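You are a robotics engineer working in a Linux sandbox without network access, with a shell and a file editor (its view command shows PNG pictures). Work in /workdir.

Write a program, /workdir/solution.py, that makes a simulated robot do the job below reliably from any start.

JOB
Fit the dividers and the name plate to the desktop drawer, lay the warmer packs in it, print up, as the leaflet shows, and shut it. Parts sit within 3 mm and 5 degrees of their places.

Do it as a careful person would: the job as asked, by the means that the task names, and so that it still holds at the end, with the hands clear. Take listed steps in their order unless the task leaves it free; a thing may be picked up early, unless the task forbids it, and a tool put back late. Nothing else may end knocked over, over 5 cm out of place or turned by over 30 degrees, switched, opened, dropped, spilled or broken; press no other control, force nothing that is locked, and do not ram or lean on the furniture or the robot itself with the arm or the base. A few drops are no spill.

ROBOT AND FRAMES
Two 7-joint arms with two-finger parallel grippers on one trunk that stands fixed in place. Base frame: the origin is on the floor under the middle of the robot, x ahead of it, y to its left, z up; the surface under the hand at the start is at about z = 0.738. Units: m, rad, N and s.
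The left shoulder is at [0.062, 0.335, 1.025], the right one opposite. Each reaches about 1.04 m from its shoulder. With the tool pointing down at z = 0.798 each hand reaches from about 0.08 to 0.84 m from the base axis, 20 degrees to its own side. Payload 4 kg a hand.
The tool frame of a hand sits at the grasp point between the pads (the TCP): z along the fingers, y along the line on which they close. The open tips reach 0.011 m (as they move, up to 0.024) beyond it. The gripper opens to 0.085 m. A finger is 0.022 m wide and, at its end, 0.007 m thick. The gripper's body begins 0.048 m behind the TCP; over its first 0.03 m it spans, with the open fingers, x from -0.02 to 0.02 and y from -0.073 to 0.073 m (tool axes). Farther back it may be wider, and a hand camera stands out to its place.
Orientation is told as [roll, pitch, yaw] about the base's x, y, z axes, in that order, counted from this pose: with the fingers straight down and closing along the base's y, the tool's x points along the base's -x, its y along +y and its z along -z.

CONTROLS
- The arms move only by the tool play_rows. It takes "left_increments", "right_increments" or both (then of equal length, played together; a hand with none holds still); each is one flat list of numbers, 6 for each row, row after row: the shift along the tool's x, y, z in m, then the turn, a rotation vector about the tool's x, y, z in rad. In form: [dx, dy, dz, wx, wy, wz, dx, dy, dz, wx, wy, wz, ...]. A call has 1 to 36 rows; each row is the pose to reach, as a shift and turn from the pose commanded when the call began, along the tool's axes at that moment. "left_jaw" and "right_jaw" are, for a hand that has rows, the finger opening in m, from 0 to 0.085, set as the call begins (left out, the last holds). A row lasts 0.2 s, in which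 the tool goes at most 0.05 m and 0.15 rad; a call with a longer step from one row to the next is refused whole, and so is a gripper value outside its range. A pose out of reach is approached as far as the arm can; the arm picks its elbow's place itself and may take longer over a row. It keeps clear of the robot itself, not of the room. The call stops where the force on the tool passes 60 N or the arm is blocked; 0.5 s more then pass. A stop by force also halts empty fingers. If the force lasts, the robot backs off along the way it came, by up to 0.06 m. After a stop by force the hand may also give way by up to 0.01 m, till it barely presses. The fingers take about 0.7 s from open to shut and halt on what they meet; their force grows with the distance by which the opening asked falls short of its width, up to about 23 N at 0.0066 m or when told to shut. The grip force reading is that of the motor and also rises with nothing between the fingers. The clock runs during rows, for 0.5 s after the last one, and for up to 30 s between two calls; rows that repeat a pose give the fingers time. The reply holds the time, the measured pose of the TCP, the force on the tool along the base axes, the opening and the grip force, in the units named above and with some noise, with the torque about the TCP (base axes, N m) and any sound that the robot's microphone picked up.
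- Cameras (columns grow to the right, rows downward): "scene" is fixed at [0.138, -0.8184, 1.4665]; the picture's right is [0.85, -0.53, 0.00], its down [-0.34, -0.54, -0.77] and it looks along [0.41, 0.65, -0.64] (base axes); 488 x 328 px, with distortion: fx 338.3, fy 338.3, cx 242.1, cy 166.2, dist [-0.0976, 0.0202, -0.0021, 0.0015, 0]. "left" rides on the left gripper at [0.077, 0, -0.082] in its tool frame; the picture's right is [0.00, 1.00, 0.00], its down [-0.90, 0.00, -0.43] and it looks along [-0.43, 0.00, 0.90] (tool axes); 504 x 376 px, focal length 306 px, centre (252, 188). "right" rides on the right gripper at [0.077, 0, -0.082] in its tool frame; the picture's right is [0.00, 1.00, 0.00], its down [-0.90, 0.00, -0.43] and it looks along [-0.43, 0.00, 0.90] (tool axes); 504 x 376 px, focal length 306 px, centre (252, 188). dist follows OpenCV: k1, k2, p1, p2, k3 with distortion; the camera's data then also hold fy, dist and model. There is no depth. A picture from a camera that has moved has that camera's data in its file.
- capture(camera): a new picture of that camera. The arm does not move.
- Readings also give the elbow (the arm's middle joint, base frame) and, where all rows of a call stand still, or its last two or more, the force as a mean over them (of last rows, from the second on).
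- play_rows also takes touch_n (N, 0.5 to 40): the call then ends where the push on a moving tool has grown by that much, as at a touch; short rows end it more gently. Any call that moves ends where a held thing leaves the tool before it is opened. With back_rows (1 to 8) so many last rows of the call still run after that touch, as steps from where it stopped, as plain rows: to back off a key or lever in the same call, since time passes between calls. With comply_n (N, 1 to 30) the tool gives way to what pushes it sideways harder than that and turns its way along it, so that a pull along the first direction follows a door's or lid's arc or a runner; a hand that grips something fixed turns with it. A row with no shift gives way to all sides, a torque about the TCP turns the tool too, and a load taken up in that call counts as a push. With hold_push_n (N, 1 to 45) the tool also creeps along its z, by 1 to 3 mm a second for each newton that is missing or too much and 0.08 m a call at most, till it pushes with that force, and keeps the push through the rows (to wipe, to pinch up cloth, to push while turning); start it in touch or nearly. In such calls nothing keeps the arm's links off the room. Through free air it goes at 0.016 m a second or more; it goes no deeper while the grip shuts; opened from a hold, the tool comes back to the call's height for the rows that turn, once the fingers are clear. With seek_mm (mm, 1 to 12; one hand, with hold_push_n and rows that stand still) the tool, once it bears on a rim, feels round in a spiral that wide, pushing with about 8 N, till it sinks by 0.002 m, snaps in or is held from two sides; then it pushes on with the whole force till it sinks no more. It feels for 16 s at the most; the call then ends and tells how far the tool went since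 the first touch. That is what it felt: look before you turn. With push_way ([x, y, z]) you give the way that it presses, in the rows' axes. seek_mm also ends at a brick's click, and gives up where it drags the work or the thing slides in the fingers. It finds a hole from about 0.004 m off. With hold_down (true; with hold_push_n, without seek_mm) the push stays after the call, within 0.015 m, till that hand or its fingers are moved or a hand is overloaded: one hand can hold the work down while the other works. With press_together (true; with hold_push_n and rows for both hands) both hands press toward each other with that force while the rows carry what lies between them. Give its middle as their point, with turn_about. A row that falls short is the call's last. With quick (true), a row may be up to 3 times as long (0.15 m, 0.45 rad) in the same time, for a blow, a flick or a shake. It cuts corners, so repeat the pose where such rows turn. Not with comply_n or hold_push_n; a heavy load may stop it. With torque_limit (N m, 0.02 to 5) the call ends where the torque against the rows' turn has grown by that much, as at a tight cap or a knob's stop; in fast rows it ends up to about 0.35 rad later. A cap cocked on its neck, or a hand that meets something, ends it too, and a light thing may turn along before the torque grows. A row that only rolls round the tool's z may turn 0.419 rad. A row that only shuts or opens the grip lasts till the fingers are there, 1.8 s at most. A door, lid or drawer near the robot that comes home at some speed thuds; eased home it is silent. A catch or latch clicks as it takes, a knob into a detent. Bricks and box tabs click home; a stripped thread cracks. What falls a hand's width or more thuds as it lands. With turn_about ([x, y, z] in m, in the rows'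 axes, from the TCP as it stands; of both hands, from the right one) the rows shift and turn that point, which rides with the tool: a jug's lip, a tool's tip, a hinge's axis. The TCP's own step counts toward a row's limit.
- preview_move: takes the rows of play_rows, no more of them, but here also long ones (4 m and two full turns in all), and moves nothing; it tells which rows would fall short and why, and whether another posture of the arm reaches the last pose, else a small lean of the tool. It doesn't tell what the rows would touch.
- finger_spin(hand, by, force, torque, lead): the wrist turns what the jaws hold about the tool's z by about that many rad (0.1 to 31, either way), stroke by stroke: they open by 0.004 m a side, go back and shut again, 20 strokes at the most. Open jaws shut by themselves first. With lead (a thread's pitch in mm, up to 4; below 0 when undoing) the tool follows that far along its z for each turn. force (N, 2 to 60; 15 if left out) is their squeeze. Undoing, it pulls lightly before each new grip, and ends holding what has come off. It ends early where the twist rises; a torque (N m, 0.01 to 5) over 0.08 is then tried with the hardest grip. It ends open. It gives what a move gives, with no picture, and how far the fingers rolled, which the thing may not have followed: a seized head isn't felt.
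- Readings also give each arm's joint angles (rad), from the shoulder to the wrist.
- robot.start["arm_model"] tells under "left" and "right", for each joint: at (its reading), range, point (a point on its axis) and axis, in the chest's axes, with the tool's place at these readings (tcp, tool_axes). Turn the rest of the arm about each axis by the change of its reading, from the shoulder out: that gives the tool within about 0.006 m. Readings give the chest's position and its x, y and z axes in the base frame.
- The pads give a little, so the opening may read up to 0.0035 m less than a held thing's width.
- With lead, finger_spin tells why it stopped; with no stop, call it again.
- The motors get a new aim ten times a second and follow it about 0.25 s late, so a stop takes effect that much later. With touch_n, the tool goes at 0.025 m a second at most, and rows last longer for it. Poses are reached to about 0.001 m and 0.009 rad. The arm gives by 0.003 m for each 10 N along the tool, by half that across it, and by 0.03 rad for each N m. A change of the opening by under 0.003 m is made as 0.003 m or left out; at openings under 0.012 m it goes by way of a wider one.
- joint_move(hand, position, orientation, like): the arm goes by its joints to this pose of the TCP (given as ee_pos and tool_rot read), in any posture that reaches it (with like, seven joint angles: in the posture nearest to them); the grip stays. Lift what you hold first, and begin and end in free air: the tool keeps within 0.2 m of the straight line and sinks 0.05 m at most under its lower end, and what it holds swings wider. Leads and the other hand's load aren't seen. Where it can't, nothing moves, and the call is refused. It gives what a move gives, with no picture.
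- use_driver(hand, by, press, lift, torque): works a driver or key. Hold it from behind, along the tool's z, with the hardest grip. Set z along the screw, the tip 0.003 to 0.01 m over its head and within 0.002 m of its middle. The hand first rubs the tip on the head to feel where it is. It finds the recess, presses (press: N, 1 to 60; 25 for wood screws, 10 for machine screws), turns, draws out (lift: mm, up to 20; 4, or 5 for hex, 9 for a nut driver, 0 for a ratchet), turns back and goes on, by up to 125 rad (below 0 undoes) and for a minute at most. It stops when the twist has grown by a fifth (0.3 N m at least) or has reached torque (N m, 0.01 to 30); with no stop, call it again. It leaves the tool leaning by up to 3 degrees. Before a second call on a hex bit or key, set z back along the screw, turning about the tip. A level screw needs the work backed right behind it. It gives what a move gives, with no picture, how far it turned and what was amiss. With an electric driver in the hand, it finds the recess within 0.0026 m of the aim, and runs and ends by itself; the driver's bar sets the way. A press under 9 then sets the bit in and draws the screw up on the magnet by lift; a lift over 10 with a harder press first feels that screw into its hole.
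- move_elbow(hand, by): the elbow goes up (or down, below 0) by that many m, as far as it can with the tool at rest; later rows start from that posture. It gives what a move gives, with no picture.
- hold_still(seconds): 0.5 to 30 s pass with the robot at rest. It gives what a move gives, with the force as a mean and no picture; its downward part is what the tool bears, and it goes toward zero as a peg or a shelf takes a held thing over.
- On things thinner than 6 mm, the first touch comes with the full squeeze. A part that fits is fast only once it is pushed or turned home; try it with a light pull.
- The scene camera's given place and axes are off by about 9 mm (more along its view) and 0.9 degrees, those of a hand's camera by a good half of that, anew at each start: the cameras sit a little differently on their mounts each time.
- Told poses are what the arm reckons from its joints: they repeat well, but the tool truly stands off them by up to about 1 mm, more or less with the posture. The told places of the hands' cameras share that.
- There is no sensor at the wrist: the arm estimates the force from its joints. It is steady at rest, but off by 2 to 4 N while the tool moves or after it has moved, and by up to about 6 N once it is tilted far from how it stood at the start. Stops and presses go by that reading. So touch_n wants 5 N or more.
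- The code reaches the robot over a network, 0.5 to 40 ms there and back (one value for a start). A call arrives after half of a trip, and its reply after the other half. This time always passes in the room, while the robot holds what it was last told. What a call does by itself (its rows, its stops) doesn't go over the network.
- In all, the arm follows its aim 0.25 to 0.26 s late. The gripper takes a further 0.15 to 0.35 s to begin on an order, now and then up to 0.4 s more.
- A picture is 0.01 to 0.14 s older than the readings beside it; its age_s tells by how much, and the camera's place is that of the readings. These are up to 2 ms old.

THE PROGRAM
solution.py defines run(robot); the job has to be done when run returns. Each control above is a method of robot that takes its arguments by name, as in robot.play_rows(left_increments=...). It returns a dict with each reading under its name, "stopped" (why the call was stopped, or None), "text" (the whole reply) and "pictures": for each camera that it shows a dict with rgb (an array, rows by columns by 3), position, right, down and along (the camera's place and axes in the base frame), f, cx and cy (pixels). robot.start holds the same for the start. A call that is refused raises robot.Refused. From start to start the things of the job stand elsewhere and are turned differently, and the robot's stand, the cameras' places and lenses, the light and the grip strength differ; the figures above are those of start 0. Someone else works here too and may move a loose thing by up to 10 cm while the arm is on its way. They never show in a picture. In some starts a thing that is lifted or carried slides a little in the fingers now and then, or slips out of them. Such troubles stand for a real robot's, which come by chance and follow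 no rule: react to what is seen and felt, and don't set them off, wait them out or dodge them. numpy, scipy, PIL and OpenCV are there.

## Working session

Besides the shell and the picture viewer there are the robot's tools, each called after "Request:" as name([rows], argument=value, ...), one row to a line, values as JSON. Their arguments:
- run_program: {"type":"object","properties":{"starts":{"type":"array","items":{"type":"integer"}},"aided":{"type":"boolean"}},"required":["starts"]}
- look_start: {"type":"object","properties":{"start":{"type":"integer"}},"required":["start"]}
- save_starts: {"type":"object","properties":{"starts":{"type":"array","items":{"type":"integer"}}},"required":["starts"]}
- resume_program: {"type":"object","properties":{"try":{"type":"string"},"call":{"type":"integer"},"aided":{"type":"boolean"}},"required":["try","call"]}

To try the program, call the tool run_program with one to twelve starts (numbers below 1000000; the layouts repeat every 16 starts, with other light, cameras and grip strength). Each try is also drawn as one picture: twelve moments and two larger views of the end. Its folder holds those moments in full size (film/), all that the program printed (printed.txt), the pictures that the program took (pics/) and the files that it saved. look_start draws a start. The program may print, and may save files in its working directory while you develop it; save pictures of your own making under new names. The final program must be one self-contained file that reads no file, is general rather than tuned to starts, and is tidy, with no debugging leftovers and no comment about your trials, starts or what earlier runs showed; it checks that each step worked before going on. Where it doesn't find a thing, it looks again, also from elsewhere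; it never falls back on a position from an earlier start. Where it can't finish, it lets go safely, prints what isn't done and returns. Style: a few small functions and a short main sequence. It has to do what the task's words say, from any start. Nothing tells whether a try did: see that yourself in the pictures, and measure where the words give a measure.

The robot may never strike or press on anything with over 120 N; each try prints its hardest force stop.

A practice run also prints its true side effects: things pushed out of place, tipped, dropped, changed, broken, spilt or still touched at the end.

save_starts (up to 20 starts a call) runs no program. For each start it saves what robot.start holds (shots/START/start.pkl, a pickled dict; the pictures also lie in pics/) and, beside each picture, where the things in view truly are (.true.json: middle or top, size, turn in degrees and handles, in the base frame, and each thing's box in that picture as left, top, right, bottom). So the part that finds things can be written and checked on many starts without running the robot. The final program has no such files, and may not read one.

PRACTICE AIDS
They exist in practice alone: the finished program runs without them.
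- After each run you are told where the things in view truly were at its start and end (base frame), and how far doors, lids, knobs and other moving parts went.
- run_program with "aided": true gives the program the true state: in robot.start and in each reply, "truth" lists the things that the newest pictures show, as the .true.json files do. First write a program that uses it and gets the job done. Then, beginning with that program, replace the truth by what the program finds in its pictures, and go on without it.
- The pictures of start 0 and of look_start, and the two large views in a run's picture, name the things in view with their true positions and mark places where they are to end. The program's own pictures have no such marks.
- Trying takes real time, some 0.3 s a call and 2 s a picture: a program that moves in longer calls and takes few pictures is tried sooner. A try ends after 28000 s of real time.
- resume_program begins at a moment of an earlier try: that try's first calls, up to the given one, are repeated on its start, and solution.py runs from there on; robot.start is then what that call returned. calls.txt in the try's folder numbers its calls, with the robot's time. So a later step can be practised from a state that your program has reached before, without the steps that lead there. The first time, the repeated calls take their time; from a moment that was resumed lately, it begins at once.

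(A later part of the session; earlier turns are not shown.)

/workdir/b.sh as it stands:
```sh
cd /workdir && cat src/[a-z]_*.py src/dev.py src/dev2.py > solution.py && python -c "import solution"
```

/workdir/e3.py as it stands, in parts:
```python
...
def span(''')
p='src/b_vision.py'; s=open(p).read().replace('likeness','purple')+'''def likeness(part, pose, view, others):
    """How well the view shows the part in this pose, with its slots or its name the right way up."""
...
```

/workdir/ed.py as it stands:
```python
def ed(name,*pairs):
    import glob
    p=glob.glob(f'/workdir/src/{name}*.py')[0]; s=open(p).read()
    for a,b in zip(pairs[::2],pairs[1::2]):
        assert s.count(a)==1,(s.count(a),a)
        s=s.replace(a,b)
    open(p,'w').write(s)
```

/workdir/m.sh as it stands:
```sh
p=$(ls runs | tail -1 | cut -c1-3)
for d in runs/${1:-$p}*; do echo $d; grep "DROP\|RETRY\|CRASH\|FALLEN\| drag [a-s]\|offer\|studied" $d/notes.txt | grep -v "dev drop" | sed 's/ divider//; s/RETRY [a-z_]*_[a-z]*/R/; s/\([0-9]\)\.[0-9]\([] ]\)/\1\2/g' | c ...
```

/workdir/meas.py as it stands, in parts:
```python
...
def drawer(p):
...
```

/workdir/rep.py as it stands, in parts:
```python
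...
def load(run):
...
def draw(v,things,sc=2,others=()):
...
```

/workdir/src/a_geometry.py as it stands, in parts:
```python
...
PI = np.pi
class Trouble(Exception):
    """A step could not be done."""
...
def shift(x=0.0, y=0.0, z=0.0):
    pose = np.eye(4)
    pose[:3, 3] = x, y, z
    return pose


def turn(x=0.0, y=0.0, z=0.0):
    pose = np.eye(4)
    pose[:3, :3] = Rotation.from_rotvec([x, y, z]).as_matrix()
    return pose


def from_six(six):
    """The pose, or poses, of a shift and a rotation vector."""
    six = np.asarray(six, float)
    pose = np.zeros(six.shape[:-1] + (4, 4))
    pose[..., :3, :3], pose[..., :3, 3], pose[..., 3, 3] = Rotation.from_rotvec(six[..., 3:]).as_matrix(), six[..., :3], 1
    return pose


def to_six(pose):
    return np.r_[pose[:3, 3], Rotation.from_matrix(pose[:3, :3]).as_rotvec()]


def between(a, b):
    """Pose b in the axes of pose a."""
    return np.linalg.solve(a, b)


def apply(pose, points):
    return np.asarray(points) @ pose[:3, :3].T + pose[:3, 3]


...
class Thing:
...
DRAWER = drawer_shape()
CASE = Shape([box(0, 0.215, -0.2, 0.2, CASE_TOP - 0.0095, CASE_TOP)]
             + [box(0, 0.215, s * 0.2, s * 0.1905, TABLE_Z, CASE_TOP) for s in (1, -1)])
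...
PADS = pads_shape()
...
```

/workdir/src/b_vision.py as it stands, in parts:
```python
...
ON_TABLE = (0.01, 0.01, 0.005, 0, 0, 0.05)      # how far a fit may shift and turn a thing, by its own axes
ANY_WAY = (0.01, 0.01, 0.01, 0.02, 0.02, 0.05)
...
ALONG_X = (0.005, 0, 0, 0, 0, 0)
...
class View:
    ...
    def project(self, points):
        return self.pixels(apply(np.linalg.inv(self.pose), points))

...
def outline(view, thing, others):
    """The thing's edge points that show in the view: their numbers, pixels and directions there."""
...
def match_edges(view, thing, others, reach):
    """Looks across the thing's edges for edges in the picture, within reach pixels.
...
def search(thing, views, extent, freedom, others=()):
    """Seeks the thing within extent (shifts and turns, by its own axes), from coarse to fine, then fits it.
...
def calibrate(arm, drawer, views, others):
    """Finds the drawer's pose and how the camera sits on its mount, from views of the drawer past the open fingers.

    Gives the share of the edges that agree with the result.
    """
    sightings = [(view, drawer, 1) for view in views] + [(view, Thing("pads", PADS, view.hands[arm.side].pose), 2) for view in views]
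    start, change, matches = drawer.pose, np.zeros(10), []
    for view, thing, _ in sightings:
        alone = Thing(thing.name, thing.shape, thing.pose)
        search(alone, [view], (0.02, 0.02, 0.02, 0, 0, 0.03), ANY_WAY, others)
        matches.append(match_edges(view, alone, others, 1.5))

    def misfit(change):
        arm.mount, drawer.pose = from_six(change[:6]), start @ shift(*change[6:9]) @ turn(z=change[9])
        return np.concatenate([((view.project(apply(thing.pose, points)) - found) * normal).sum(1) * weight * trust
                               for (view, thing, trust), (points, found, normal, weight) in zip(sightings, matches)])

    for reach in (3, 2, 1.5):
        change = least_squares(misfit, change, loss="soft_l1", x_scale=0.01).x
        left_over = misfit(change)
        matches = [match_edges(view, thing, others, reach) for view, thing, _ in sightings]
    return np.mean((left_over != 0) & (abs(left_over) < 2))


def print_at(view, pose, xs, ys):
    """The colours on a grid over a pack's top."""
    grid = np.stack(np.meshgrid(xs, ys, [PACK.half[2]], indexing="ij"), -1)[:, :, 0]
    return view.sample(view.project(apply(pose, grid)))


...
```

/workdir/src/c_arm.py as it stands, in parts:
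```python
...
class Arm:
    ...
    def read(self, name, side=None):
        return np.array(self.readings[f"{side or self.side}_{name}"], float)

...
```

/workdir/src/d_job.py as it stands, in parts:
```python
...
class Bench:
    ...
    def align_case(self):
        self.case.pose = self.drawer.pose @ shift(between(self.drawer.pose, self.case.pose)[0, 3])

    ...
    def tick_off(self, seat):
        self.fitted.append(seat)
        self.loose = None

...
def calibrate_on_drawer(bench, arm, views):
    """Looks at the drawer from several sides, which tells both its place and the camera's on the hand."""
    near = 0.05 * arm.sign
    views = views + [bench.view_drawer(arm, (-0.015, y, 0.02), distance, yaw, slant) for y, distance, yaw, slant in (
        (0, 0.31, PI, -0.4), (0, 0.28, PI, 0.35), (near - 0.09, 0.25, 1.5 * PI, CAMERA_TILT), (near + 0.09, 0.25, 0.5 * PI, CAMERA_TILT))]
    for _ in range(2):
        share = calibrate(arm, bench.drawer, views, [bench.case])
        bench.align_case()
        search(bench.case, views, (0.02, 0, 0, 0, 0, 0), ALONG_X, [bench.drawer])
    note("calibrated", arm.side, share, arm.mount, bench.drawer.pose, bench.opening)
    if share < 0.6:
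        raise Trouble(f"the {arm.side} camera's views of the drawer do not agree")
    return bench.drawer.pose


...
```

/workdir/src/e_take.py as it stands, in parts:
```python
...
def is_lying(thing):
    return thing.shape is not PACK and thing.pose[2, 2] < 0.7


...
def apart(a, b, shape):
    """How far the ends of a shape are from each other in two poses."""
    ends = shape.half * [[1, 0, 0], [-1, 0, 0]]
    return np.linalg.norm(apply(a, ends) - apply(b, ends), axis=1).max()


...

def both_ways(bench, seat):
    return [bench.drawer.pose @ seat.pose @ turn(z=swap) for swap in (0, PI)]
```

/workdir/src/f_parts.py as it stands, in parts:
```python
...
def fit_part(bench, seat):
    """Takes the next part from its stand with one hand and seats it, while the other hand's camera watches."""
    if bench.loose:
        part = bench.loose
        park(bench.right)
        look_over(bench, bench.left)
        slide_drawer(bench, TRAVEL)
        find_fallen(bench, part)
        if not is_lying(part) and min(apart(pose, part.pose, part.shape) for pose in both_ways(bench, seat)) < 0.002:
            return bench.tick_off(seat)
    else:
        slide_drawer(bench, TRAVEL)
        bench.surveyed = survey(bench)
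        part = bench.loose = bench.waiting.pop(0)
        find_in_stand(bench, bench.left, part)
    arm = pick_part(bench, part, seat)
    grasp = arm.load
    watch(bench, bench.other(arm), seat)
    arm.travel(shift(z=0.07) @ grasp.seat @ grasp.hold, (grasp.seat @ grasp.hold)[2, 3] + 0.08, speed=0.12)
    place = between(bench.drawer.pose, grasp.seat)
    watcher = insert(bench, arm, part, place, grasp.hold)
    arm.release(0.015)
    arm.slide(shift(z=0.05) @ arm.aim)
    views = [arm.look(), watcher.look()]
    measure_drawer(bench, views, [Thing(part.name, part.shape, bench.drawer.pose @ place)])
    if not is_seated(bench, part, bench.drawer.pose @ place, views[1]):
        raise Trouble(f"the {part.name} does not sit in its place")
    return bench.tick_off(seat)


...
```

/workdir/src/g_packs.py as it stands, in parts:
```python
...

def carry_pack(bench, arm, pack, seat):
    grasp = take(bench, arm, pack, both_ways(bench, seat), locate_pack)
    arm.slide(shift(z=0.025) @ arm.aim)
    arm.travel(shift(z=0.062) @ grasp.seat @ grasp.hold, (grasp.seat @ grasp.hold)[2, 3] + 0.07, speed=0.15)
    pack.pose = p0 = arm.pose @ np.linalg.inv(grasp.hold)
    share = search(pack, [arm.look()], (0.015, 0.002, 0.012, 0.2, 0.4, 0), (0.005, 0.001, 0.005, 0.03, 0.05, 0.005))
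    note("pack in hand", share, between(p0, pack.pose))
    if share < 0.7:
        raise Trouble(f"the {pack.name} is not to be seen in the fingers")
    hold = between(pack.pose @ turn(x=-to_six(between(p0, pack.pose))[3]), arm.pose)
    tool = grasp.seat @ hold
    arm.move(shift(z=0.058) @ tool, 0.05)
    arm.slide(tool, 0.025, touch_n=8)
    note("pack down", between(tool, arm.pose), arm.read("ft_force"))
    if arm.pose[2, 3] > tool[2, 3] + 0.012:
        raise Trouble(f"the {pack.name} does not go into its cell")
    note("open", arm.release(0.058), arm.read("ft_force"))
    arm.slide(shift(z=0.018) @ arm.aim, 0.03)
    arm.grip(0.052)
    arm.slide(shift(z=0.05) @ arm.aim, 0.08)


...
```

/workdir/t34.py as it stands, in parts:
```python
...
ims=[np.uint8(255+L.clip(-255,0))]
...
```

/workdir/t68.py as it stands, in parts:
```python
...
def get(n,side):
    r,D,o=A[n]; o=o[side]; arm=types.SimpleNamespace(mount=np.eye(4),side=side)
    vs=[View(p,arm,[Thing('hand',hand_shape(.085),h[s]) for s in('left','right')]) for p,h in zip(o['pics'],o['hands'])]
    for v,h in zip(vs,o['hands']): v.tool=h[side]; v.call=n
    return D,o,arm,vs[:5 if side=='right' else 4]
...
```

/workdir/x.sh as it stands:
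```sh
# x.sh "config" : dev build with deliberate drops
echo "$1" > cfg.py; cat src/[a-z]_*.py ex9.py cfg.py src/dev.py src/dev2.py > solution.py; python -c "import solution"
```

```bash
cd /workdir && cat > t72.py <<'E'
from t68 import *
best=pickle.load(open('my/best.pkl','rb'))
def one(k):
    D,o,arm,vs=get(*k); arm.base=np.eye(4); others=[Thing('c',CASE,o['case'])]; out=[]; rng=np.random.default_rng(k[0]); M=o['mount']@from_six(best[k][:6]/1000)
    for v in vs:
        v.hands=dict(zip(('left','right'),v.hands)); arm.mount=M; ref=v.project(apply(v.tool,PADS.points)); row=[]
        arm.mount=M@from_six(rng.normal(0,1,6)*[.003,.003,.005,.006,.006,.006])
        for ext in ((.02,.02,.02,0,0,.03),(.012,.012,.016,0,0,0)):
            t=Thing('p',PADS,v.tool); s=search(t,[v],ext,ANY_WAY); row+=[s,np.linalg.norm(v.project(apply(t.pose,PADS.points))-ref,axis=1).max()]
        out.append(row)
    return out
if __name__=='__main__':
    K=[(n,s) for n in A for s in('right','left')]; X=Pool(2).map(one,K); E=np.vstack(X); print(len(E),(E[:,1]>4).sum(),(E[:,3]>4).sum(),np.median(E,0)); print(E[(E[:,1]>4)|(E[:,3]>4)])
E
time OMP_NUM_THREADS=1 python t72.py
```

```text
351 55 56 [1.   2.01 1.   2.01]
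[[1.   6.71 1.   6.71]
 [1.   6.08 1.   6.07]
 [1.   6.55 1.   6.55]
 [0.99 4.39 0.99 4.39]
 [0.98 5.63 0.98 5.63]
 [1.   4.05 1.   4.05]
 [0.98 6.12 0.98 6.11]
 [1.   4.47 1.   4.47]
 [1.   4.89 1.   4.89]
 [0.99 6.78 0.99 6.78]
 [1.   6.07 1.   6.07]
 [1.   6.22 1.   6.22]
 [1.   5.83 1.   5.83]
 [1.   5.45 1.   5.45]
 [1.   4.42 1.   4.42]
 [1.   5.2  1.   5.2 ]
 [1.   5.88 1.   5.88]
 [1.   4.52 1.   4.52]
 [1.   4.48 1.   4.47]
 [1.   5.34 1.   5.34]
 [1.   5.62 1.   5.62]
 [1.   5.91 1.   5.91]
 [1.   4.11 1.   4.11]
 [0.99 4.68 0.99 4.68]
 [0.99 4.56 0.99 4.56]
 [1.   6.67 1.   6.67]
 [1.   6.3  1.   6.3 ]
 [1.   6.79 1.   6.79]
 [0.99 5.25 0.99 5.25]
 [1.   7.19 1.   7.19]
 [1.   4.13 1.   4.13]
 [0.99 4.55 0.99 4.55]
 [1.   1.93 0.9  6.83]
 [1.   4.54 1.   4.54]
 [1.   4.31 1.   4.31]
 [0.99 4.86 0.99 4.86]
 [1.   4.91 1.   4.91]
 [1.   6.35 1.   6.34]
 [0.99 4.58 0.99 4.58]
 [1.   4.22 1.   4.23]
 [1.   4.46 1.   4.46]
 [1.   4.71 1.   4.7 ]
 [0.98 4.38 0.98 4.37]
 [0.99 6.14 0.99 6.14]
 [1.   5.93 1.   5.93]
 [1.   5.2  1.   5.2 ]
 [1.   5.06 1.   5.06]
 [1.   6.1  1.   6.1 ]
 [1.   4.59 1.   4.59]
 [1.   4.07 1.   4.07]
 [1.   4.04 1.   4.04]
 [1.   6.11 1.   6.11]
 [1.   5.85 1.   5.85]
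 [1.   6.42 1.   6.4 ]
 [0.98 5.38 0.98 5.38]
 [1.   5.52 1.   5.54]]
real	1m28.727s
user	2m51.583s
sys	0m1.717s
```

```bash
cd /workdir && cat > t72.py <<'E'
from t68 import *
best=pickle.load(open('my/best.pkl','rb'))
def one(k):
    D,o,arm,vs=get(*k); arm.base=np.eye(4); others=[Thing('c',CASE,o['case'])]; out=[]; rng=np.random.default_rng(k[0]); M=o['mount']
    for i,v in enumerate(vs):
        v.hands=dict(zip(('left','right'),v.hands)); arm.mount=M; t=Thing('d',DRAWER,o['pose']); I,ref,_=outline(v,t,others); row=[k[0],k[1]=='left',i]
        arm.mount=M@from_six(rng.normal(0,1,6)*[.003,.003,.005,.006,.006,.006])
        for ext in ((.02,.02,.02,0,0,.03),):
            t.pose=o['pose']; s=search(t,[v],ext,ANY_WAY,others); row+=[s,np.linalg.norm(v.project(apply(t.pose,DRAWER.points[I]))-ref,axis=1).mean()]
        out.append(row)
    return out
if __name__=='__main__':
    K=[(n,s) for n in A for s in('right','left')]; X=Pool(2).map(one,K); E=np.vstack(X); print(len(E),np.median(E,0)); print(E[(E[:,4]>1.5)])
    D,o,arm,vs=get(13,'right'); arm.base=np.eye(4); arm.mount=o['mount']; others=[Thing('c',CASE,o['case'])]; ims=[]
    for v in vs[3:]:
        v.hands=dict(zip(('left','right'),v.hands)); t=Thing('d',DRAWER,o['pose']); print(search(t,[v],(.02,.02,.02,0,0,.03),ANY_WAY,others),six(between(o['pose'],t.pose))); ims.append(draw(v,[t],1.5,others))
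    cv2.imwrite('my/d1.png',np.hstack(ims))
E
time OMP_NUM_THREADS=1 python t72.py
```

```text
351 [21.    0.    2.    0.82  0.34]
[[21.    1.    0.    0.64  4.05]
 [22.    1.    2.    0.78  2.7 ]
 [25.    0.    2.    0.61  7.49]
 [25.    0.    3.    0.72  7.36]
 [27.    0.    0.    0.63  3.01]
 [27.    1.    2.    0.69  3.84]
 [ 0.    1.    2.    0.64  2.26]
 [ 3.    1.    3.    0.72  2.96]
 [ 5.    0.    2.    0.58  6.66]
 [ 5.    0.    3.    0.59  6.25]
 [ 5.    1.    2.    0.72  4.73]
 [ 5.    1.    3.    0.69  1.5 ]
 [ 6.    0.    0.    0.65  3.41]
 [ 6.    1.    2.    0.71  2.69]
 [ 8.    0.    2.    0.43 11.31]
 [ 8.    0.    3.    0.55  8.22]
 [ 8.    0.    4.    0.58  4.06]
 [ 8.    1.    2.    0.67  4.04]
 [ 8.    1.    3.    0.77  1.78]
 [33.    0.    0.    0.5  10.78]
 [33.    0.    4.    0.59  2.28]
 [37.    0.    2.    0.59  7.15]
 [39.    1.    1.    0.69  1.51]
 [39.    1.    2.    0.75  1.77]
 [39.    1.    3.    0.66  2.36]
 [40.    0.    4.    0.72  1.71]
 [42.    0.    2.    0.65  6.22]
 [42.    0.    4.    0.69  4.41]
 [42.    1.    1.    0.57  6.82]
 [ 4.    0.    0.    0.75  5.52]
 [13.    0.    3.    0.75  7.48]
 [13.    1.    2.    0.77  2.5 ]
 [12.    0.    2.    0.84  5.48]
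 [12.    1.    3.    0.7   2.75]
 [45.    0.    0.    0.84  2.57]
 [46.    0.    0.    0.75  2.6 ]
 [46.    1.    2.    0.73  4.98]]
0.7246963562753036 [-1.01 -1.44 -2.48 -0.86 -8.02 -0.5 ]
0.6751269035532995 [-0.87  0.45 -1.82  6.99  0.74 -3.63]
real	1m6.792s
user	2m6.609s
sys	0m1.373s
```

View /workdir/my/d1.png

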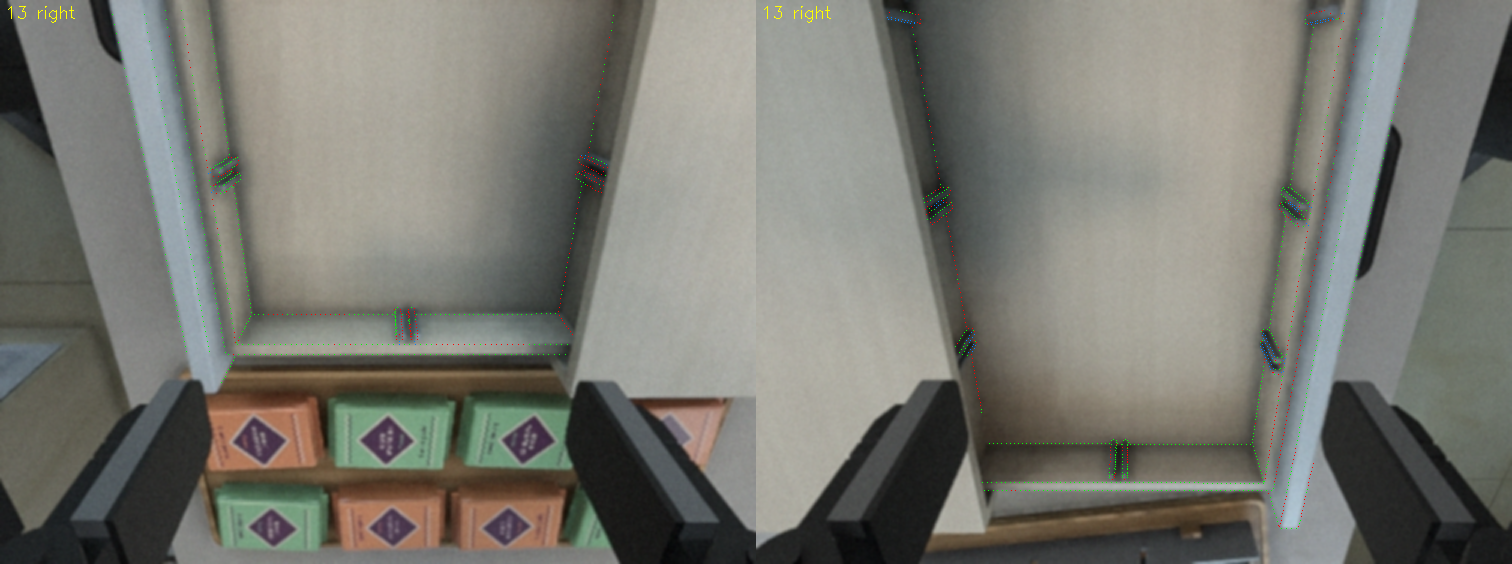

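```bash
cd /workdir && python - <<'E'
from ed import ed
s=open('src/b_vision.py').read()
a=s.index('    sightings = [(view, drawer, 1)'); b=s.index('def print_at')
s=s[:a]+'''    extent, tool = (0.025, 0.025, 0.02, 0, 0, 0.04), views[0].hands[arm.side].pose
    pads = Thing("pads", PADS, tool)
    search(pads, views[:1], extent, ANY_WAY)
    arm.mount = arm.mount @ between(views[0].pose, tool) @ between(pads.pose, views[0].pose)
    search(drawer, views, extent, ON_TABLE, others)
    sightings = [(view, drawer, 1) for view in views] + [(view, Thing("pads", PADS, view.hands[arm.side].pose), 2) for view in views]
    start, guess = drawer.pose, np.r_[to_six(arm.mount), np.zeros(4)]

    def misfit(guess):
        arm.mount, drawer.pose = from_six(guess[:6]), start @ shift(*guess[6:9]) @ turn(z=guess[9])
        return np.concatenate([((view.project(apply(thing.pose, points)) - found) * normal).sum(1) * weight * trust
                               for (view, thing, trust), (points, found, normal, weight) in zip(sightings, matches)])

    for reach in (4, 3, 2, 1.5):
        matches = [match_edges(view, thing, others, reach) for view, thing, _ in sightings]
        guess = least_squares(misfit, guess, loss="soft_l1", x_scale=0.01).x
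    left_over = misfit(guess)
    return np.mean((left_over != 0) & (abs(left_over) < 2))


'''+s[b:]
open('src/b_vision.py','w').write(s)
ed('d_','''    for _ in range(2):
        share = calibrate(arm, bench.drawer, views, [bench.case])
        bench.align_case()
        search(bench.case, views, (0.02, 0, 0, 0, 0, 0), ALONG_X, [bench.drawer])
''','''    share = calibrate(arm, bench.drawer, views, [bench.case])
    bench.align_case()
    search(bench.case, views, (0.02, 0, 0, 0, 0, 0), ALONG_X, [bench.drawer])
''','if share < 0.6:\n        raise Trouble(f"the {arm.side} camera','if share < 0.75:\n        raise Trouble(f"the {arm.side} camera')
E
cat > t71.py <<'E'
from t68 import *
best=pickle.load(open('my/best.pkl','rb'))
def one(k):
    D,o,arm,vs=get(*k); arm.base=np.eye(4); others=[Thing('c',CASE,o['case'])]; out=[]; rng=np.random.default_rng(k[0])
    for v in vs: v.hands=dict(zip(('left','right'),v.hands))
    for i in range(2):
        d=Thing('d',DRAWER,o['first']['before'][2]); arm.mount=from_six(i*rng.normal(0,1,6)*[.002,.002,.003,.005,.005,.005])
        s=calibrate(arm,d,vs[i:]+vs[:i],others); out.append(np.r_[six(between(o['mount']@from_six(best[k][:6]/1000),arm.mount)),six(between(D,d.pose))[[0,1,2,5]],s])
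    return out
if __name__=='__main__':
    K=[(n,s) for n in A for s in('right','left')]; X=Pool(2).map(one,K)
    for key in (0,1):
        E=np.array([x[key] for x in X]); print(key,'sd',E.std(0)[:10],'\n  max',abs(E).max(0)[:10]); print([(K[i],E[i,8:].round(2)) for i in np.argsort(E[:,10])[:3]])
E
sh b.sh; time OMP_NUM_THREADS=1 python t71.py
```

```text
0 sd [0.2  0.43 0.52 1.18 1.22 1.18 0.49 0.62 0.56 2.42] 
  max [0.65 1.22 1.39 3.39 3.63 3.96 1.45 1.93 2.03 8.78]
[((0, 'left'), array([-0.32, -2.84,  0.86])), ((8, 'left'), array([ 0.02, -1.84,  0.89])), ((12, 'right'), array([ 0.07, -2.27,  0.89]))]
1 sd [0.2  0.43 0.52 1.18 1.22 1.18 0.49 0.63 0.56 2.43] 
  max [0.65 1.22 1.39 3.4  3.6  3.95 1.45 1.92 2.03 8.78]
[((0, 'left'), array([-0.32, -2.83,  0.85])), ((8, 'left'), array([ 0.02, -1.82,  0.89])), ((12, 'right'), array([ 0.07, -2.27,  0.89]))]
real	3m0.338s
user	5m46.663s
sys	0m4.251s
```

Request:
run_program(starts=[44,45], aided=true)

```text
start 44: the program ran to its end; ended at 748 s after 442 calls; force stops 0; side effects: none; picture: runs/035_start44/film.png
truly, at the start (base frame, m): long divider middle [0.592, 0.322, 0.771], turned 3.0 degrees; short divider middle [0.51, 0.354, 0.771], turned 3.0 degrees; short divider middle [0.509, 0.389, 0.771], turned 3.0 degrees; short divider middle [0.507, 0.424, 0.771], turned 3.0 degrees; name plate middle [0.658, 0.415, 0.773], turned -87.0 degrees; foot warmer pack middle [0.469, -0.245, 0.765], turned -87.0 degrees; foot warmer pack middle [0.562, -0.333, 0.765], turned -88.0 degrees; foot warmer pack middle [0.654, -0.332, 0.765], turned 93.0 degrees; foot warmer pack middle [0.745, -0.244, 0.765], turned -86.0 degrees; hand warmer pack middle [0.47, -0.333, 0.765], turned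 -94.0 degrees; hand warmer pack middle [0.561, -0.245, 0.765], turned 88.0 degrees; hand warmer pack middle [0.653, -0.244, 0.765], turned -93.0 degrees; hand warmer pack middle [0.746, -0.332, 0.765], turned -92.0 degrees; desktop drawer middle [0.537, 0.043, 0.777], slid to 0.1782 (shut 0.0, open 0.2); desktop drawer unit middle [0.756, 0.048, 0.785], turned -89.0 degrees; divider tray middle [0.589, 0.382, 0.758], turned -87.0 degrees
truly, at the end (base frame, m): long divider middle [0.75, 0.048, 0.782], turned -89.0 degrees; short divider middle [0.748, 0.138, 0.782], turned 1.0 degrees; short divider middle [0.75, 0.047, 0.782], turned 1.0 degrees; short divider middle [0.752, -0.043, 0.782], turned 1.0 degrees; name plate middle [0.636, -0.075, 0.793], turned 91.0 degrees; foot warmer pack middle [0.801, -0.086, 0.776], turned -89.0 degrees; foot warmer pack middle [0.799, 0.004, 0.776], turned -89.0 degrees; foot warmer pack middle [0.797, 0.094, 0.776], turned 91.0 degrees; hand warmer pack middle [0.705, -0.088, 0.776], turned -89.0 degrees; hand warmer pack middle [0.703, 0.003, 0.776], turned 91.0 degrees; hand warmer pack middle [0.702, 0.093, 0.776], turned -89.0 degrees; divider tray middle [0.589, 0.382, 0.758], turned -87.0 degrees; warmer tray middle [0.608, -0.289, 0.754], turned -90.0 degrees
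truly, parts that move: desktop drawer slides from 0 (shut) to 200 (open) mm: 178.2 at the start, -0 to 200 on the way, 0 at the end

start 45: the program ran to its end; ended at 769 s after 462 calls; force stops 0; side effects: none; picture: runs/035_start45/film.png
truly, at the start (base frame, m): long divider middle [0.636, 0.312, 0.772], turned 8.0 degrees; short divider middle [0.552, 0.336, 0.772], turned 8.0 degrees; short divider middle [0.548, 0.37, 0.772], turned 8.0 degrees; short divider middle [0.543, 0.405, 0.772], turned 8.0 degrees; name plate middle [0.694, 0.41, 0.774], turned -82.0 degrees; foot warmer pack middle [0.454, -0.263, 0.766], turned -88.0 degrees; foot warmer pack middle [0.544, -0.352, 0.766], turned -89.0 degrees; foot warmer pack middle [0.636, -0.354, 0.766], turned 92.0 degrees; foot warmer pack middle [0.73, -0.268, 0.766], turned -87.0 degrees; hand warmer pack middle [0.452, -0.351, 0.766], turned -95.0 degrees; hand warmer pack middle [0.546, -0.264, 0.766], turned 87.0 degrees; hand warmer pack middle [0.638, -0.266, 0.766], turned -94.0 degrees; hand warmer pack middle [0.728, -0.356, 0.766], turned -93.0 degrees; warmer tray middle [0.591, -0.309, 0.755], turned -91.0 degrees; desktop drawer middle [0.52, 0.01, 0.777], slid to 0.1896 (shut 0.0, open 0.2)
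truly, at the end (base frame, m): long divider middle [0.745, 0.006, 0.783], turned -91.0 degrees; short divider middle [0.746, 0.096, 0.783], turned -1.0 degrees; short divider middle [0.745, 0.006, 0.783], turned -1.0 degrees; short divider middle [0.743, -0.083, 0.783], turned -1.0 degrees; name plate middle [0.626, -0.112, 0.794], turned -91.0 degrees; foot warmer pack middle [0.792, -0.13, 0.777], turned -91.0 degrees; foot warmer pack middle [0.794, -0.039, 0.777], turned -91.0 degrees; foot warmer pack middle [0.795, 0.051, 0.777], turned 89.0 degrees; hand warmer pack middle [0.695, -0.128, 0.777], turned -91.0 degrees; hand warmer pack middle [0.696, -0.038, 0.777], turned 89.0 degrees; hand warmer pack middle [0.697, 0.052, 0.777], turned -91.0 degrees; divider tray middle [0.628, 0.371, 0.759], turned -82.0 degrees; warmer tray middle [0.591, -0.309, 0.755], turned -91.0 degrees
truly, parts that move: desktop drawer slides from 0 (shut) to 200 (open) mm: 189.6 at the start, -0 to 200 on the way, 0 at the end
```

```bash
cd /workdir && python ev.py; for s in 44 45; do grep "calib\|LAID\|studied\|SEATED\| side" runs/035_start$s/notes.txt | cut -c1-110 | sed 's/ -*0.0 -*0.0 -*0.0//; s/ warmer pack//'; done
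```

```text
035_start44 calls 443 placed 13 worst hand warmer pack [1.1 1.3 0.1] yaw 0 tilt 0 open 0.0000
035_start45 calls 463 placed 13 worst foot warmer pack [2.1 0.8 1.1] yaw 0 tilt 0 open 0.0000
   311 lay_pack>carry_pack>slide: slip
    312 RETRY lay_pack it slipped out of the fingers
14 calibrated right 0.9394 [2.0 -1.3 -5.6 0.5 0.7 5.4] [572.0 45.4 765.0 0.0 0.0 18.3] 0.1791
24 calibrated left 0.9235 [4.0 -2.2 -1.2 -1.1 -2.8 -5.8] [572.9 43.3 767.1 0.0 0.0 21.0] 0.1778
66 side 0.8728 [1.9 -2.7 2.0 1.8 -2.4 -5.8]
74 SEATED long divider 0.9386 [0.1 0.0 -0.2 6.0 -3.0 0.3]
100 side 0.8682 [1.0 -1.4 1.5 0.2 -2.1 -4.2]
108 SEATED short divider 0.9135 [-0.1 0.0 0.8 9.4 3.5 -0.2]
134 side 0.8765 [1.9 -2.3 2.2 1.5 -2.5 -5.1]
142 SEATED short divider 0.8507 [0.1 -0.1 0.4 5.1 -0.1 -0.1]
168 side 0.8565 [2.9 -2.2 2.0 2.0 -1.8 -5.7]
176 SEATED short divider 0.9077 [0.0 -0.0 0.3 -0.8 0.2 0.0]
204 LAID foot 1 [-0.2 1.0 -9.1]
228 LAID foot 1 [-0.5 0.2 3138.0]
252 LAID foot 1 [-0.2 0.6 -3.5]
276 LAID foot 1 [-0.5 0.1 -7.3]
300 LAID hand 1 [1.0 1.0 3.2]
324 LAID hand 1 [1.1 0.9 1.0]
348 LAID hand 1 [0.1 0.6 3132.9]
372 LAID hand 1 [-0.0 -0.1 4.4]
413 side 0.7296 [3.3 -2.9 1.0 1.3 0.4 -2.1]
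421 SEATED name plate 0.7358
14 calibrated right 0.96 [2.8 -2.2 -0.4 -2.2 -4.0 1.2] [556.3 9.0 767.5 0.0 0.0 -14.0] 0.1899
24 calibrated left 0.9363 [3.1 -2.7 8.5 -1.1 3.0 3.3] [555.3 10.1 766.1 0.0 0.0 -16.0] 0.1902
65 side 0.8882 [-1.0 -0.2 -0.8 0.2 -3.9 0.1]
73 SEATED long divider 0.9545 [0.1 0.3 0.7 9.5 -0.4 0.2]
99 side 0.9167 [-0.3 -0.1 -0.3 -0.8 -3.7 0.5]
107 SEATED short divider 0.8774 [-0.1 0.0 0.3 10.6 4.9 -0.2]
134 side 0.9047 [-0.8 -0.0 -0.5 -0.1 -4.5 0.0]
142 SEATED short divider 0.9065 [0.0 -0.0 0.2 3.2 1.2 -0.1]
168 side 0.8905 [-1.7 -0.3 -0.6 1.2 -3.3 -1.2]
176 SEATED short divider 0.9451 [0.1 -0.0 0.4 1.8 -2.1 0.1]
204 LAID foot 1 [-1.2 0.4 -0.5]
228 LAID foot 1 [1.0 0.2 -3139.4]
252 LAID foot 1 [1.0 0.2 4.0]
276 LAID foot 1 [0.5 -0.2 1.0]
301 LAID hand 1 [-0.2 0.5 -10.0]
325 studied 1 [96.0 -275.4 -0.9 -9.8 -5.1 -52.8]
347 LAID hand 1 [0.0 -0.1 10.2]
371 LAID hand 1 [0.6 -0.5 -3135.4]
395 LAID hand 1 [0.8 -0.6 -1.3]
437 side 0.8135 [-1.5 1.9 -0.2 5.9 -1.1 1.1]
445 SEATED name plate 0.7038
```

```bash
cd /workdir && python - <<'E'
from ed import ed
ed('e_','''def both_ways(bench, seat):
    return [bench.drawer.pose @ seat.pose @ turn(z=swap) for swap in (0, PI)]
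''','''def both_ways(bench, seat):
    return [bench.drawer.pose @ seat.pose @ turn(z=swap) for swap in (0, PI)]


def is_home(bench, thing, seat):
    return not is_lying(thing) and min(apart(pose, thing.pose, thing.shape) for pose in both_ways(bench, seat)) < 0.002
''')
ed('f_','if not is_lying(part) and min(apart(pose, part.pose, part.shape) for pose in both_ways(bench, seat)) < 0.002:','if is_home(bench, part, seat):')
ed('g_','''    try:
        carry_pack(''','''    if is_home(bench, pack, seat):
        return bench.tick_off(seat)
    try:
        carry_pack(''','''    bench.tick_off(seat)
''' if 0 else '''in its place")
    bench.tick_off(seat)''','''in its place")
    return bench.tick_off(seat)''')
E
sh x.sh "_TILT=0.12; _ONLY=set(range(7,17)); _RISE=0.15; _FRAC=(0.3,0.98); _SEED=0"
```

```text
(no output)
```

Request:
run_program(starts=[47,48,49,50], aided=true)

```text
start 47: the program ran to its end; ended at 787 s after 503 calls; force stops 0; side effects: none; picture: runs/036_start47/film.png
truly, at the start (base frame, m): long divider middle [0.718, 0.28, 0.77], turned -15.0 degrees; short divider middle [0.65, 0.335, 0.77], turned -15.0 degrees; short divider middle [0.659, 0.369, 0.77], turned -15.0 degrees; short divider middle [0.669, 0.402, 0.77], turned -15.0 degrees; name plate middle [0.809, 0.348, 0.772], turned -105.0 degrees; foot warmer pack middle [0.436, -0.201, 0.764], turned -102.0 degrees; foot warmer pack middle [0.501, -0.31, 0.764], turned -103.0 degrees; foot warmer pack middle [0.59, -0.334, 0.764], turned 78.0 degrees; foot warmer pack middle [0.702, -0.274, 0.764], turned -101.0 degrees; hand warmer pack middle [0.412, -0.286, 0.764], turned -109.0 degrees; hand warmer pack middle [0.524, -0.225, 0.764], turned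 73.0 degrees; hand warmer pack middle [0.613, -0.249, 0.764], turned -108.0 degrees; hand warmer pack middle [0.679, -0.359, 0.764], turned -107.0 degrees; desktop drawer middle [0.573, 0.048, 0.776], slid to 0.1793 (shut 0.0, open 0.2); warmer tray middle [0.557, -0.28, 0.753], turned -105.0 degrees
truly, at the end (base frame, m): long divider middle [0.587, 0.045, 0.781], turned -104.0 degrees; short divider middle [0.608, 0.132, 0.781], turned -14.0 degrees; short divider middle [0.587, 0.044, 0.781], turned -14.0 degrees; short divider middle [0.566, -0.043, 0.781], turned -14.0 degrees; name plate middle [0.809, 0.348, 0.772], turned -105.0 degrees; foot warmer pack middle [0.437, -0.202, 0.764], turned -103.0 degrees; foot warmer pack middle [0.501, -0.31, 0.764], turned -103.0 degrees; foot warmer pack middle [0.622, -0.188, 0.782], turned -105.0 degrees; foot warmer pack middle [0.644, 0.077, 0.775], turned -103.0 degrees; hand warmer pack middle [0.412, -0.286, 0.764], turned -109.0 degrees; hand warmer pack middle [0.524, -0.225, 0.764], turned 73.0 degrees; hand warmer pack middle [0.613, -0.25, 0.764], turned -108.0 degrees; hand warmer pack middle [0.679, -0.359, 0.764], turned -107.0 degrees; desktop drawer middle [0.553, 0.053, 0.776], slid to 0.1999 (shut 0.0, open 0.2); warmer tray middle [0.557, -0.28, 0.753], turned -105.0 degrees; divider tray middle [0.734, 0.338, 0.757], turned -105.0 degrees
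truly, parts that move: desktop drawer slides from 0 (shut) to 200 (open) mm: 179.3 at the start, 179.3 to 200 on the way, 199.9 at the end
Stopped: the right hand does not get to [0.658 0.167 0.865]. Not done: lay a foot warmer pack, lay a foot warmer pack, lay a foot warmer pack, lay a hand warmer pack, lay a hand warmer pack, lay a hand warmer pack, lay a hand warmer pack, press the dividers home, fit the name plate, shut the drawer.

start 48: the program ran to its end; ended at 1657 s after 967 calls; force stops 1, the hardest at 76 N; side effects: divider on the floor; picture: runs/036_start48/film.png
truly, at the start (base frame, m): long divider middle [0.632, 0.156, 0.767], turned -13.0 degrees; short divider middle [0.562, 0.209, 0.767], turned -13.0 degrees; short divider middle [0.57, 0.243, 0.767], turned -13.0 degrees; short divider middle [0.578, 0.277, 0.767], turned -13.0 degrees; name plate middle [0.721, 0.228, 0.769], turned -103.0 degrees; foot warmer pack middle [0.4, -0.358, 0.761], turned -101.0 degrees; foot warmer pack middle [0.469, -0.465, 0.761], turned -102.0 degrees; foot warmer pack middle [0.559, -0.486, 0.761], turned 79.0 degrees; foot warmer pack middle [0.669, -0.422, 0.761], turned -100.0 degrees; hand warmer pack middle [0.38, -0.443, 0.761], turned -108.0 degrees; hand warmer pack middle [0.49, -0.379, 0.761], turned 74.0 degrees; hand warmer pack middle [0.579, -0.401, 0.761], turned -107.0 degrees; hand warmer pack middle [0.648, -0.508, 0.761], turned -106.0 degrees; warmer tray middle [0.524, -0.433, 0.75], turned -104.0 degrees; desktop drawer middle [0.525, -0.105, 0.772], slid to 0.1823 (shut 0.0, open 0.2); desktop drawer unit middle [0.744, -0.149, 0.781], turned -101.0 degrees
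truly, at the end (base frame, m): long divider middle [0.373, -0.321, 0.771], turned -100.0 degrees; short divider middle [0.184, -0.39, 0.007], turned -171.0 degrees; short divider middle [0.374, -0.322, 0.77], turned -8.0 degrees; short divider middle [0.358, -0.41, 0.77], turned -9.0 degrees; name plate middle [0.405, -0.202, 0.789], turned 79.0 degrees; foot warmer pack middle [0.562, -0.249, 0.772], turned -102.0 degrees; foot warmer pack middle [0.524, -0.317, 0.772], turned 78.0 degrees; foot warmer pack middle [0.6, -0.073, 0.772], turned 79.0 degrees; foot warmer pack middle [0.617, 0.015, 0.772], turned -101.0 degrees; hand warmer pack middle [0.487, -0.142, 0.772], turned -101.0 degrees; hand warmer pack middle [0.467, -0.23, 0.772], turned 78.0 degrees; hand warmer pack middle [0.505, -0.062, 0.772], turned -101.0 degrees; hand warmer pack middle [0.523, 0.035, 0.772], turned -101.0 degrees; desktop drawer middle [0.507, -0.101, 0.772], slid to 0.2 (shut 0.0, open 0.2); warmer tray middle [0.524, -0.433, 0.75], turned -104.0 degrees; desktop drawer unit middle [0.744, -0.149, 0.781], turned -101.0 degrees
truly, parts that move: desktop drawer slides from 0 (shut) to 200 (open) mm: 182.3 at the start, 182.3 to 200 on the way, 200 at the end
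Stopped: the name plate is not in the fingers. Not done: fit the name plate, shut the drawer.

start 49: the program ran to its end; ended at 1004 s after 633 calls; force stops 0; side effects: none; picture: runs/036_start49/film.png
truly, at the start (base frame, m): long divider middle [0.7, 0.279, 0.757], turned -6.0 degrees; short divider middle [0.624, 0.322, 0.757], turned -6.0 degrees; short divider middle [0.627, 0.356, 0.757], turned -6.0 degrees; short divider middle [0.631, 0.391, 0.757], turned -6.0 degrees; name plate middle [0.779, 0.362, 0.759], turned -96.0 degrees; foot warmer pack middle [0.442, -0.261, 0.751], turned -96.0 degrees; foot warmer pack middle [0.52, -0.362, 0.751], turned -97.0 degrees; foot warmer pack middle [0.611, -0.375, 0.751], turned 84.0 degrees; foot warmer pack middle [0.715, -0.302, 0.751], turned -95.0 degrees; hand warmer pack middle [0.429, -0.348, 0.751], turned -103.0 degrees; hand warmer pack middle [0.533, -0.275, 0.751], turned 79.0 degrees; hand warmer pack middle [0.624, -0.288, 0.751], turned -102.0 degrees; hand warmer pack middle [0.702, -0.389, 0.751], turned -101.0 degrees; desktop drawer middle [0.558, 0.005, 0.762], slid to 0.1761 (shut 0.0, open 0.2); warmer tray middle [0.572, -0.325, 0.74], turned -99.0 degrees
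truly, at the end (base frame, m): long divider middle [0.571, 0.004, 0.768], turned -99.0 degrees; short divider middle [0.585, 0.093, 0.768], turned -9.0 degrees; short divider middle [0.572, 0.004, 0.768], turned -9.0 degrees; short divider middle [0.558, -0.085, 0.768], turned -9.0 degrees; name plate middle [0.779, 0.362, 0.759], turned -96.0 degrees; foot warmer pack middle [0.614, -0.048, 0.762], turned -99.0 degrees; foot warmer pack middle [0.6, -0.138, 0.762], turned -99.0 degrees; foot warmer pack middle [0.626, 0.041, 0.762], turned 81.0 degrees; foot warmer pack middle [0.64, 0.131, 0.762], turned -99.0 degrees; hand warmer pack middle [0.435, -0.264, 0.751], turned 85.0 degrees; hand warmer pack middle [0.502, -0.123, 0.762], turned 82.0 degrees; hand warmer pack middle [0.518, -0.034, 0.762], turned -99.0 degrees; hand warmer pack middle [0.544, 0.145, 0.762], turned -99.0 degrees; desktop drawer middle [0.536, 0.009, 0.762], slid to 0.1982 (shut 0.0, open 0.2); desktop drawer unit middle [0.773, -0.026, 0.771], turned -99.0 degrees; divider tray middle [0.706, 0.339, 0.744], turned -96.0 degrees
truly, parts that move: desktop drawer slides from 0 (shut) to 200 (open) mm: 176.1 at the start, 176.1 to 200 on the way, 198.2 at the end
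Stopped: no hand warmer pack is to be seen. Not done: lay a hand warmer pack, press the dividers home, fit the name plate, shut the drawer.

start 50: the program ran to its end; ended at 855 s after 493 calls; force stops 0; side effects: none; picture: runs/036_start50/film.png
truly, at the start (base frame, m): long divider middle [0.598, 0.297, 0.771], turned 17.0 degrees; short divider middle [0.511, 0.307, 0.771], turned 17.0 degrees; short divider middle [0.501, 0.341, 0.771], turned 17.0 degrees; short divider middle [0.49, 0.374, 0.771], turned 17.0 degrees; name plate middle [0.638, 0.404, 0.773], turned -73.0 degrees; foot warmer pack middle [0.49, -0.309, 0.765], turned -82.0 degrees; foot warmer pack middle [0.588, -0.39, 0.765], turned -83.0 degrees; foot warmer pack middle [0.68, -0.383, 0.765], turned 98.0 degrees; foot warmer pack middle [0.765, -0.288, 0.765], turned -81.0 degrees; hand warmer pack middle [0.497, -0.397, 0.765], turned -89.0 degrees; hand warmer pack middle [0.581, -0.302, 0.765], turned 93.0 degrees; hand warmer pack middle [0.673, -0.295, 0.765], turned -88.0 degrees; hand warmer pack middle [0.772, -0.375, 0.765], turned -87.0 degrees; warmer tray middle [0.631, -0.342, 0.754], turned -85.0 degrees; desktop drawer middle [0.518, -0.009, 0.777], slid to 0.1905 (shut 0.0, open 0.2)
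truly, at the end (base frame, m): long divider middle [0.546, -0.006, 0.782], turned -84.0 degrees; short divider middle [0.536, 0.084, 0.782], turned 6.0 degrees; short divider middle [0.546, -0.006, 0.782], turned 6.0 degrees; short divider middle [0.555, -0.096, 0.782], turned 6.0 degrees; name plate middle [0.638, 0.404, 0.773], turned -73.0 degrees; foot warmer pack middle [0.491, -0.31, 0.765], turned -82.0 degrees; foot warmer pack middle [0.588, -0.39, 0.765], turned -83.0 degrees; foot warmer pack middle [0.59, 0.056, 0.776], turned -86.0 degrees; foot warmer pack middle [0.58, 0.133, 0.776], turned -83.0 degrees; hand warmer pack middle [0.497, -0.397, 0.765], turned -89.0 degrees; hand warmer pack middle [0.581, -0.302, 0.765], turned 93.0 degrees; hand warmer pack middle [0.673, -0.295, 0.765], turned -88.0 degrees; hand warmer pack middle [0.772, -0.375, 0.765], turned -87.0 degrees; warmer tray middle [0.631, -0.342, 0.754], turned -85.0 degrees; divider tray middle [0.58, 0.354, 0.758], turned -73.0 degrees; desktop drawer middle [0.51, -0.01, 0.777], slid to 0.1984 (shut 0.0, open 0.2)
truly, parts that move: desktop drawer slides from 0 (shut) to 200 (open) mm: 190.5 at the start, 190.5 to 200 on the way, 198.4 at the end
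Stopped: the foot warmer pack does not go into its cell. Not done: lay a foot warmer pack, lay a foot warmer pack, lay a foot warmer pack, lay a hand warmer pack, lay a hand warmer pack, lay a hand warmer pack, lay a hand warmer pack, press the dividers home, fit the name plate, shut the drawer.
```

```bash
cd /workdir && sh m.sh
```

```text
runs/036_start47
129 R it slipped out of the fingers
146 FALLEN short 0.9678 [-6 332 5 -10 0 -29]
221 DROP travel 0.7647
235 studied 1 [46 50 10 5 -19 52]
235 drag foot warmer pack [46 50 10 5 -19 52] [48 45 10 4 -20 0]
258 DROP travel 0.3158
275 studied 1 [-88 -274 -1 1 -5 24]
289 R the right hand does not get to [0.658 0.167 0.864]
310 studied 1 [-89 -274 -1 4 3 27]
324 R the right hand does not get to [0.658 0.167 0.865]
344 studied 1 [-88 -274 -1 5 -2 24]
353 R it slipped out of the fingers
369 studied 1 [-89 -275 -1 3 -2 19]
383 R the right hand does not get to [0.658 0.167 0.864]
405 studied 1 [-89 -275 -1 0 -7 20]
419 R the right hand does not get to [0.658 0.167 0.864]
440 studied 1 [-89 -275 -2 3 2 19]
454 R the right hand does not get to [0.658 0.168 0.865]
475 studied 1 [-89 -275 -1 3 -5 13]
489 R the right hand does not get to [0.658 0.167 0.865]
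036_start47 calls 504 placed 5 worst foot warmer pack [-1.1 -0.2  0.1] yaw 1 tilt 0 open 0.1999
runs/036_start48
170 RETRY insert
177 RETRY insert
206 DROP travel 0.4706
220 studied 1 [132 -119 64 -1 -5 57]
251 R it slipped out of the fingers
264 studied 1 [86 -367 -1 0 -0 11]
274 DROP rise 0.03674
290 studied 1 [86 -368 -1 -1 5 6]
325 DROP travel 0.4615
339 studied 1 [-89 -273 -1 5 -2 13]
374 R no foot warmer pack is to be seen
386 R no foot warmer pack is to be seen
394 R the fingers cannot get at the foot warmer pack
410 R no foot warmer pack is to be seen
426 R no foot warmer pack is to be seen
444 studied 1 [49 -44 9 4 -6 -6]
455 DROP travel 0.8333
469 studied 1 [47 -126 9 1 -4 -7]
469 drag foot warmer pack [47 -126 9 1 -4 -7] [48 -135 9 1 -4 0]
491 DROP travel 0.7619
505 studied 1 [26 0 41 -0 10 -172]
517 R it slipped out of the fingers
530 studied 1 [28 0 41 2 5 -151]
563 DROP rise 0.05367
577 studied 1 [94 -282 -1 5 1 -134]
610 R it slipped out of the fingers
623 studied 1 [-93 -361 -2 -14 1 -108]
633 DROP rise 0.07251
648 studied 1 [-94 -360 -2 -10 -6 -112]
685 DROP travel 0.75
699 studied 1 [-54 -149 8 5 -4 -83]
699 drag hand warmer pack [-49 -149 8 -6 -8 3058] [-48 -135 8 6 8 -3141]
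747 DROP travel 0.68
763 FALLEN name plate 0.9908 [-33 21 29 1242 -830 -654]
781 offer [440 100 961 410 -231 -1024] (0.108 1.02 -0.052 1.03 -0.628 2 -0.672)
793 R the left hand meets something
819 FALLEN name plate 0.6701 [0 36 28 218 159 -1566]
819 R the name plate is not to be seen
833 FALLEN name plate 0.7222 [-0 123 14 -42 38 -1575]
851 RETRY insert
863 R the name plate does not sit in its place
894 FALLEN name plate 0.8947 [-19 38 1 -1215 1199 -1199]
894 R the fingers cannot get at the name plate
908 FALLEN name plate 0.8421 [-30 39 14 -1116 1159 -1184]
908 R the fingers cannot get at the name plate
922 FALLEN name plate 0.7067 [-52 8 42 117 39 -16]
934 R the name plate is not in the fingers
951 FALLEN name plate 0.735 [-52 8 39 84 -17 3]
958 R the name plate is not in the fingers
036_start48 calls 968 placed 13 worst hand warmer pack [ 3.4 -7.2  1.1] yaw 1 tilt 0 open 0.2000
runs/036_start49
195 DROP travel 0.6471
210 studied 1 [97 -3 65 10 2 -113]
242 DROP rise 0.0731
256 studied 1 [88 -366 -0 4 0 45]
292 DROP travel 0.6923
306 studied 1 [45 -140 11 7 1 -15]
306 drag foot warmer pack [45 -140 11 7 1 -15] [48 -135 11 7 1 -0]
328 DROP travel 0.6667
342 studied 1 [-47 -144 10 9 1 -37]
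342 drag foot warmer pack [-47 -144 10 9 1 -37] [-48 -135 10 9 1 -0]
353 R a foot warmer pack does not lie in its place
363 studied 1 [-48 -135 10 10 1 -2]
398 DROP travel 0.7143
412 studied 1 [23 -8 42 3 -1 93]
446 DROP travel 0.7143
461 studied 1 [-48 -45 10 1 2 -0]
474 DROP travel 0.5
489 studied 1 [-53 -144 10 4 8 -7]
489 drag hand warmer pack [-48 -144 10 12 -6 3134] [-48 -135 10 12 -6 3141]
511 DROP travel 0.4375
531 R no hand warmer pack is to be seen
547 R no hand warmer pack is to be seen
563 R no hand warmer pack is to be seen
579 R no hand warmer pack is to be seen
595 R no hand warmer pack is to be seen
611 R no hand warmer pack is to be seen
627 R no hand warmer pack is to be seen
036_start49 calls 634 placed 11 worst foot warmer pack [1.7 0.2 1.1] yaw 1 tilt 0 open 0.1982
runs/036_start50
207 DROP travel 0.8889
221 studied 1 [50 124 10 0 -4 42]
221 drag foot warmer pack [50 124 10 0 -4 42] [48 135 10 0 -4 0]
244 DROP travel 0.9412
260 studied 1 [-86 -295 -0 7 -1 25]
275 R the foot warmer pack does not go into its cell
294 studied 1 [-86 -296 -0 1 -0 17]
309 R the foot warmer pack does not go into its cell
328 studied 1 [-86 -296 -0 -1 6 19]
343 R the foot warmer pack does not go into its cell
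363 studied 1 [-86 -296 -0 -3 -9 25]
378 R the foot warmer pack does not go into its cell
397 studied 1 [-86 -296 -0 -5 -9 28]
412 R the foot warmer pack does not go into its cell
431 studied 1 [-86 -296 -0 -0 -2 25]
446 R the foot warmer pack does not go into its cell
464 studied 1 [-86 -297 0 -9 -11 24]
479 R the foot warmer pack does not go into its cell
036_start50 calls 494 placed 6 worst foot warmer pack [ 2.8 11.8  0.1] yaw 2 tilt 180 open 0.1984
```

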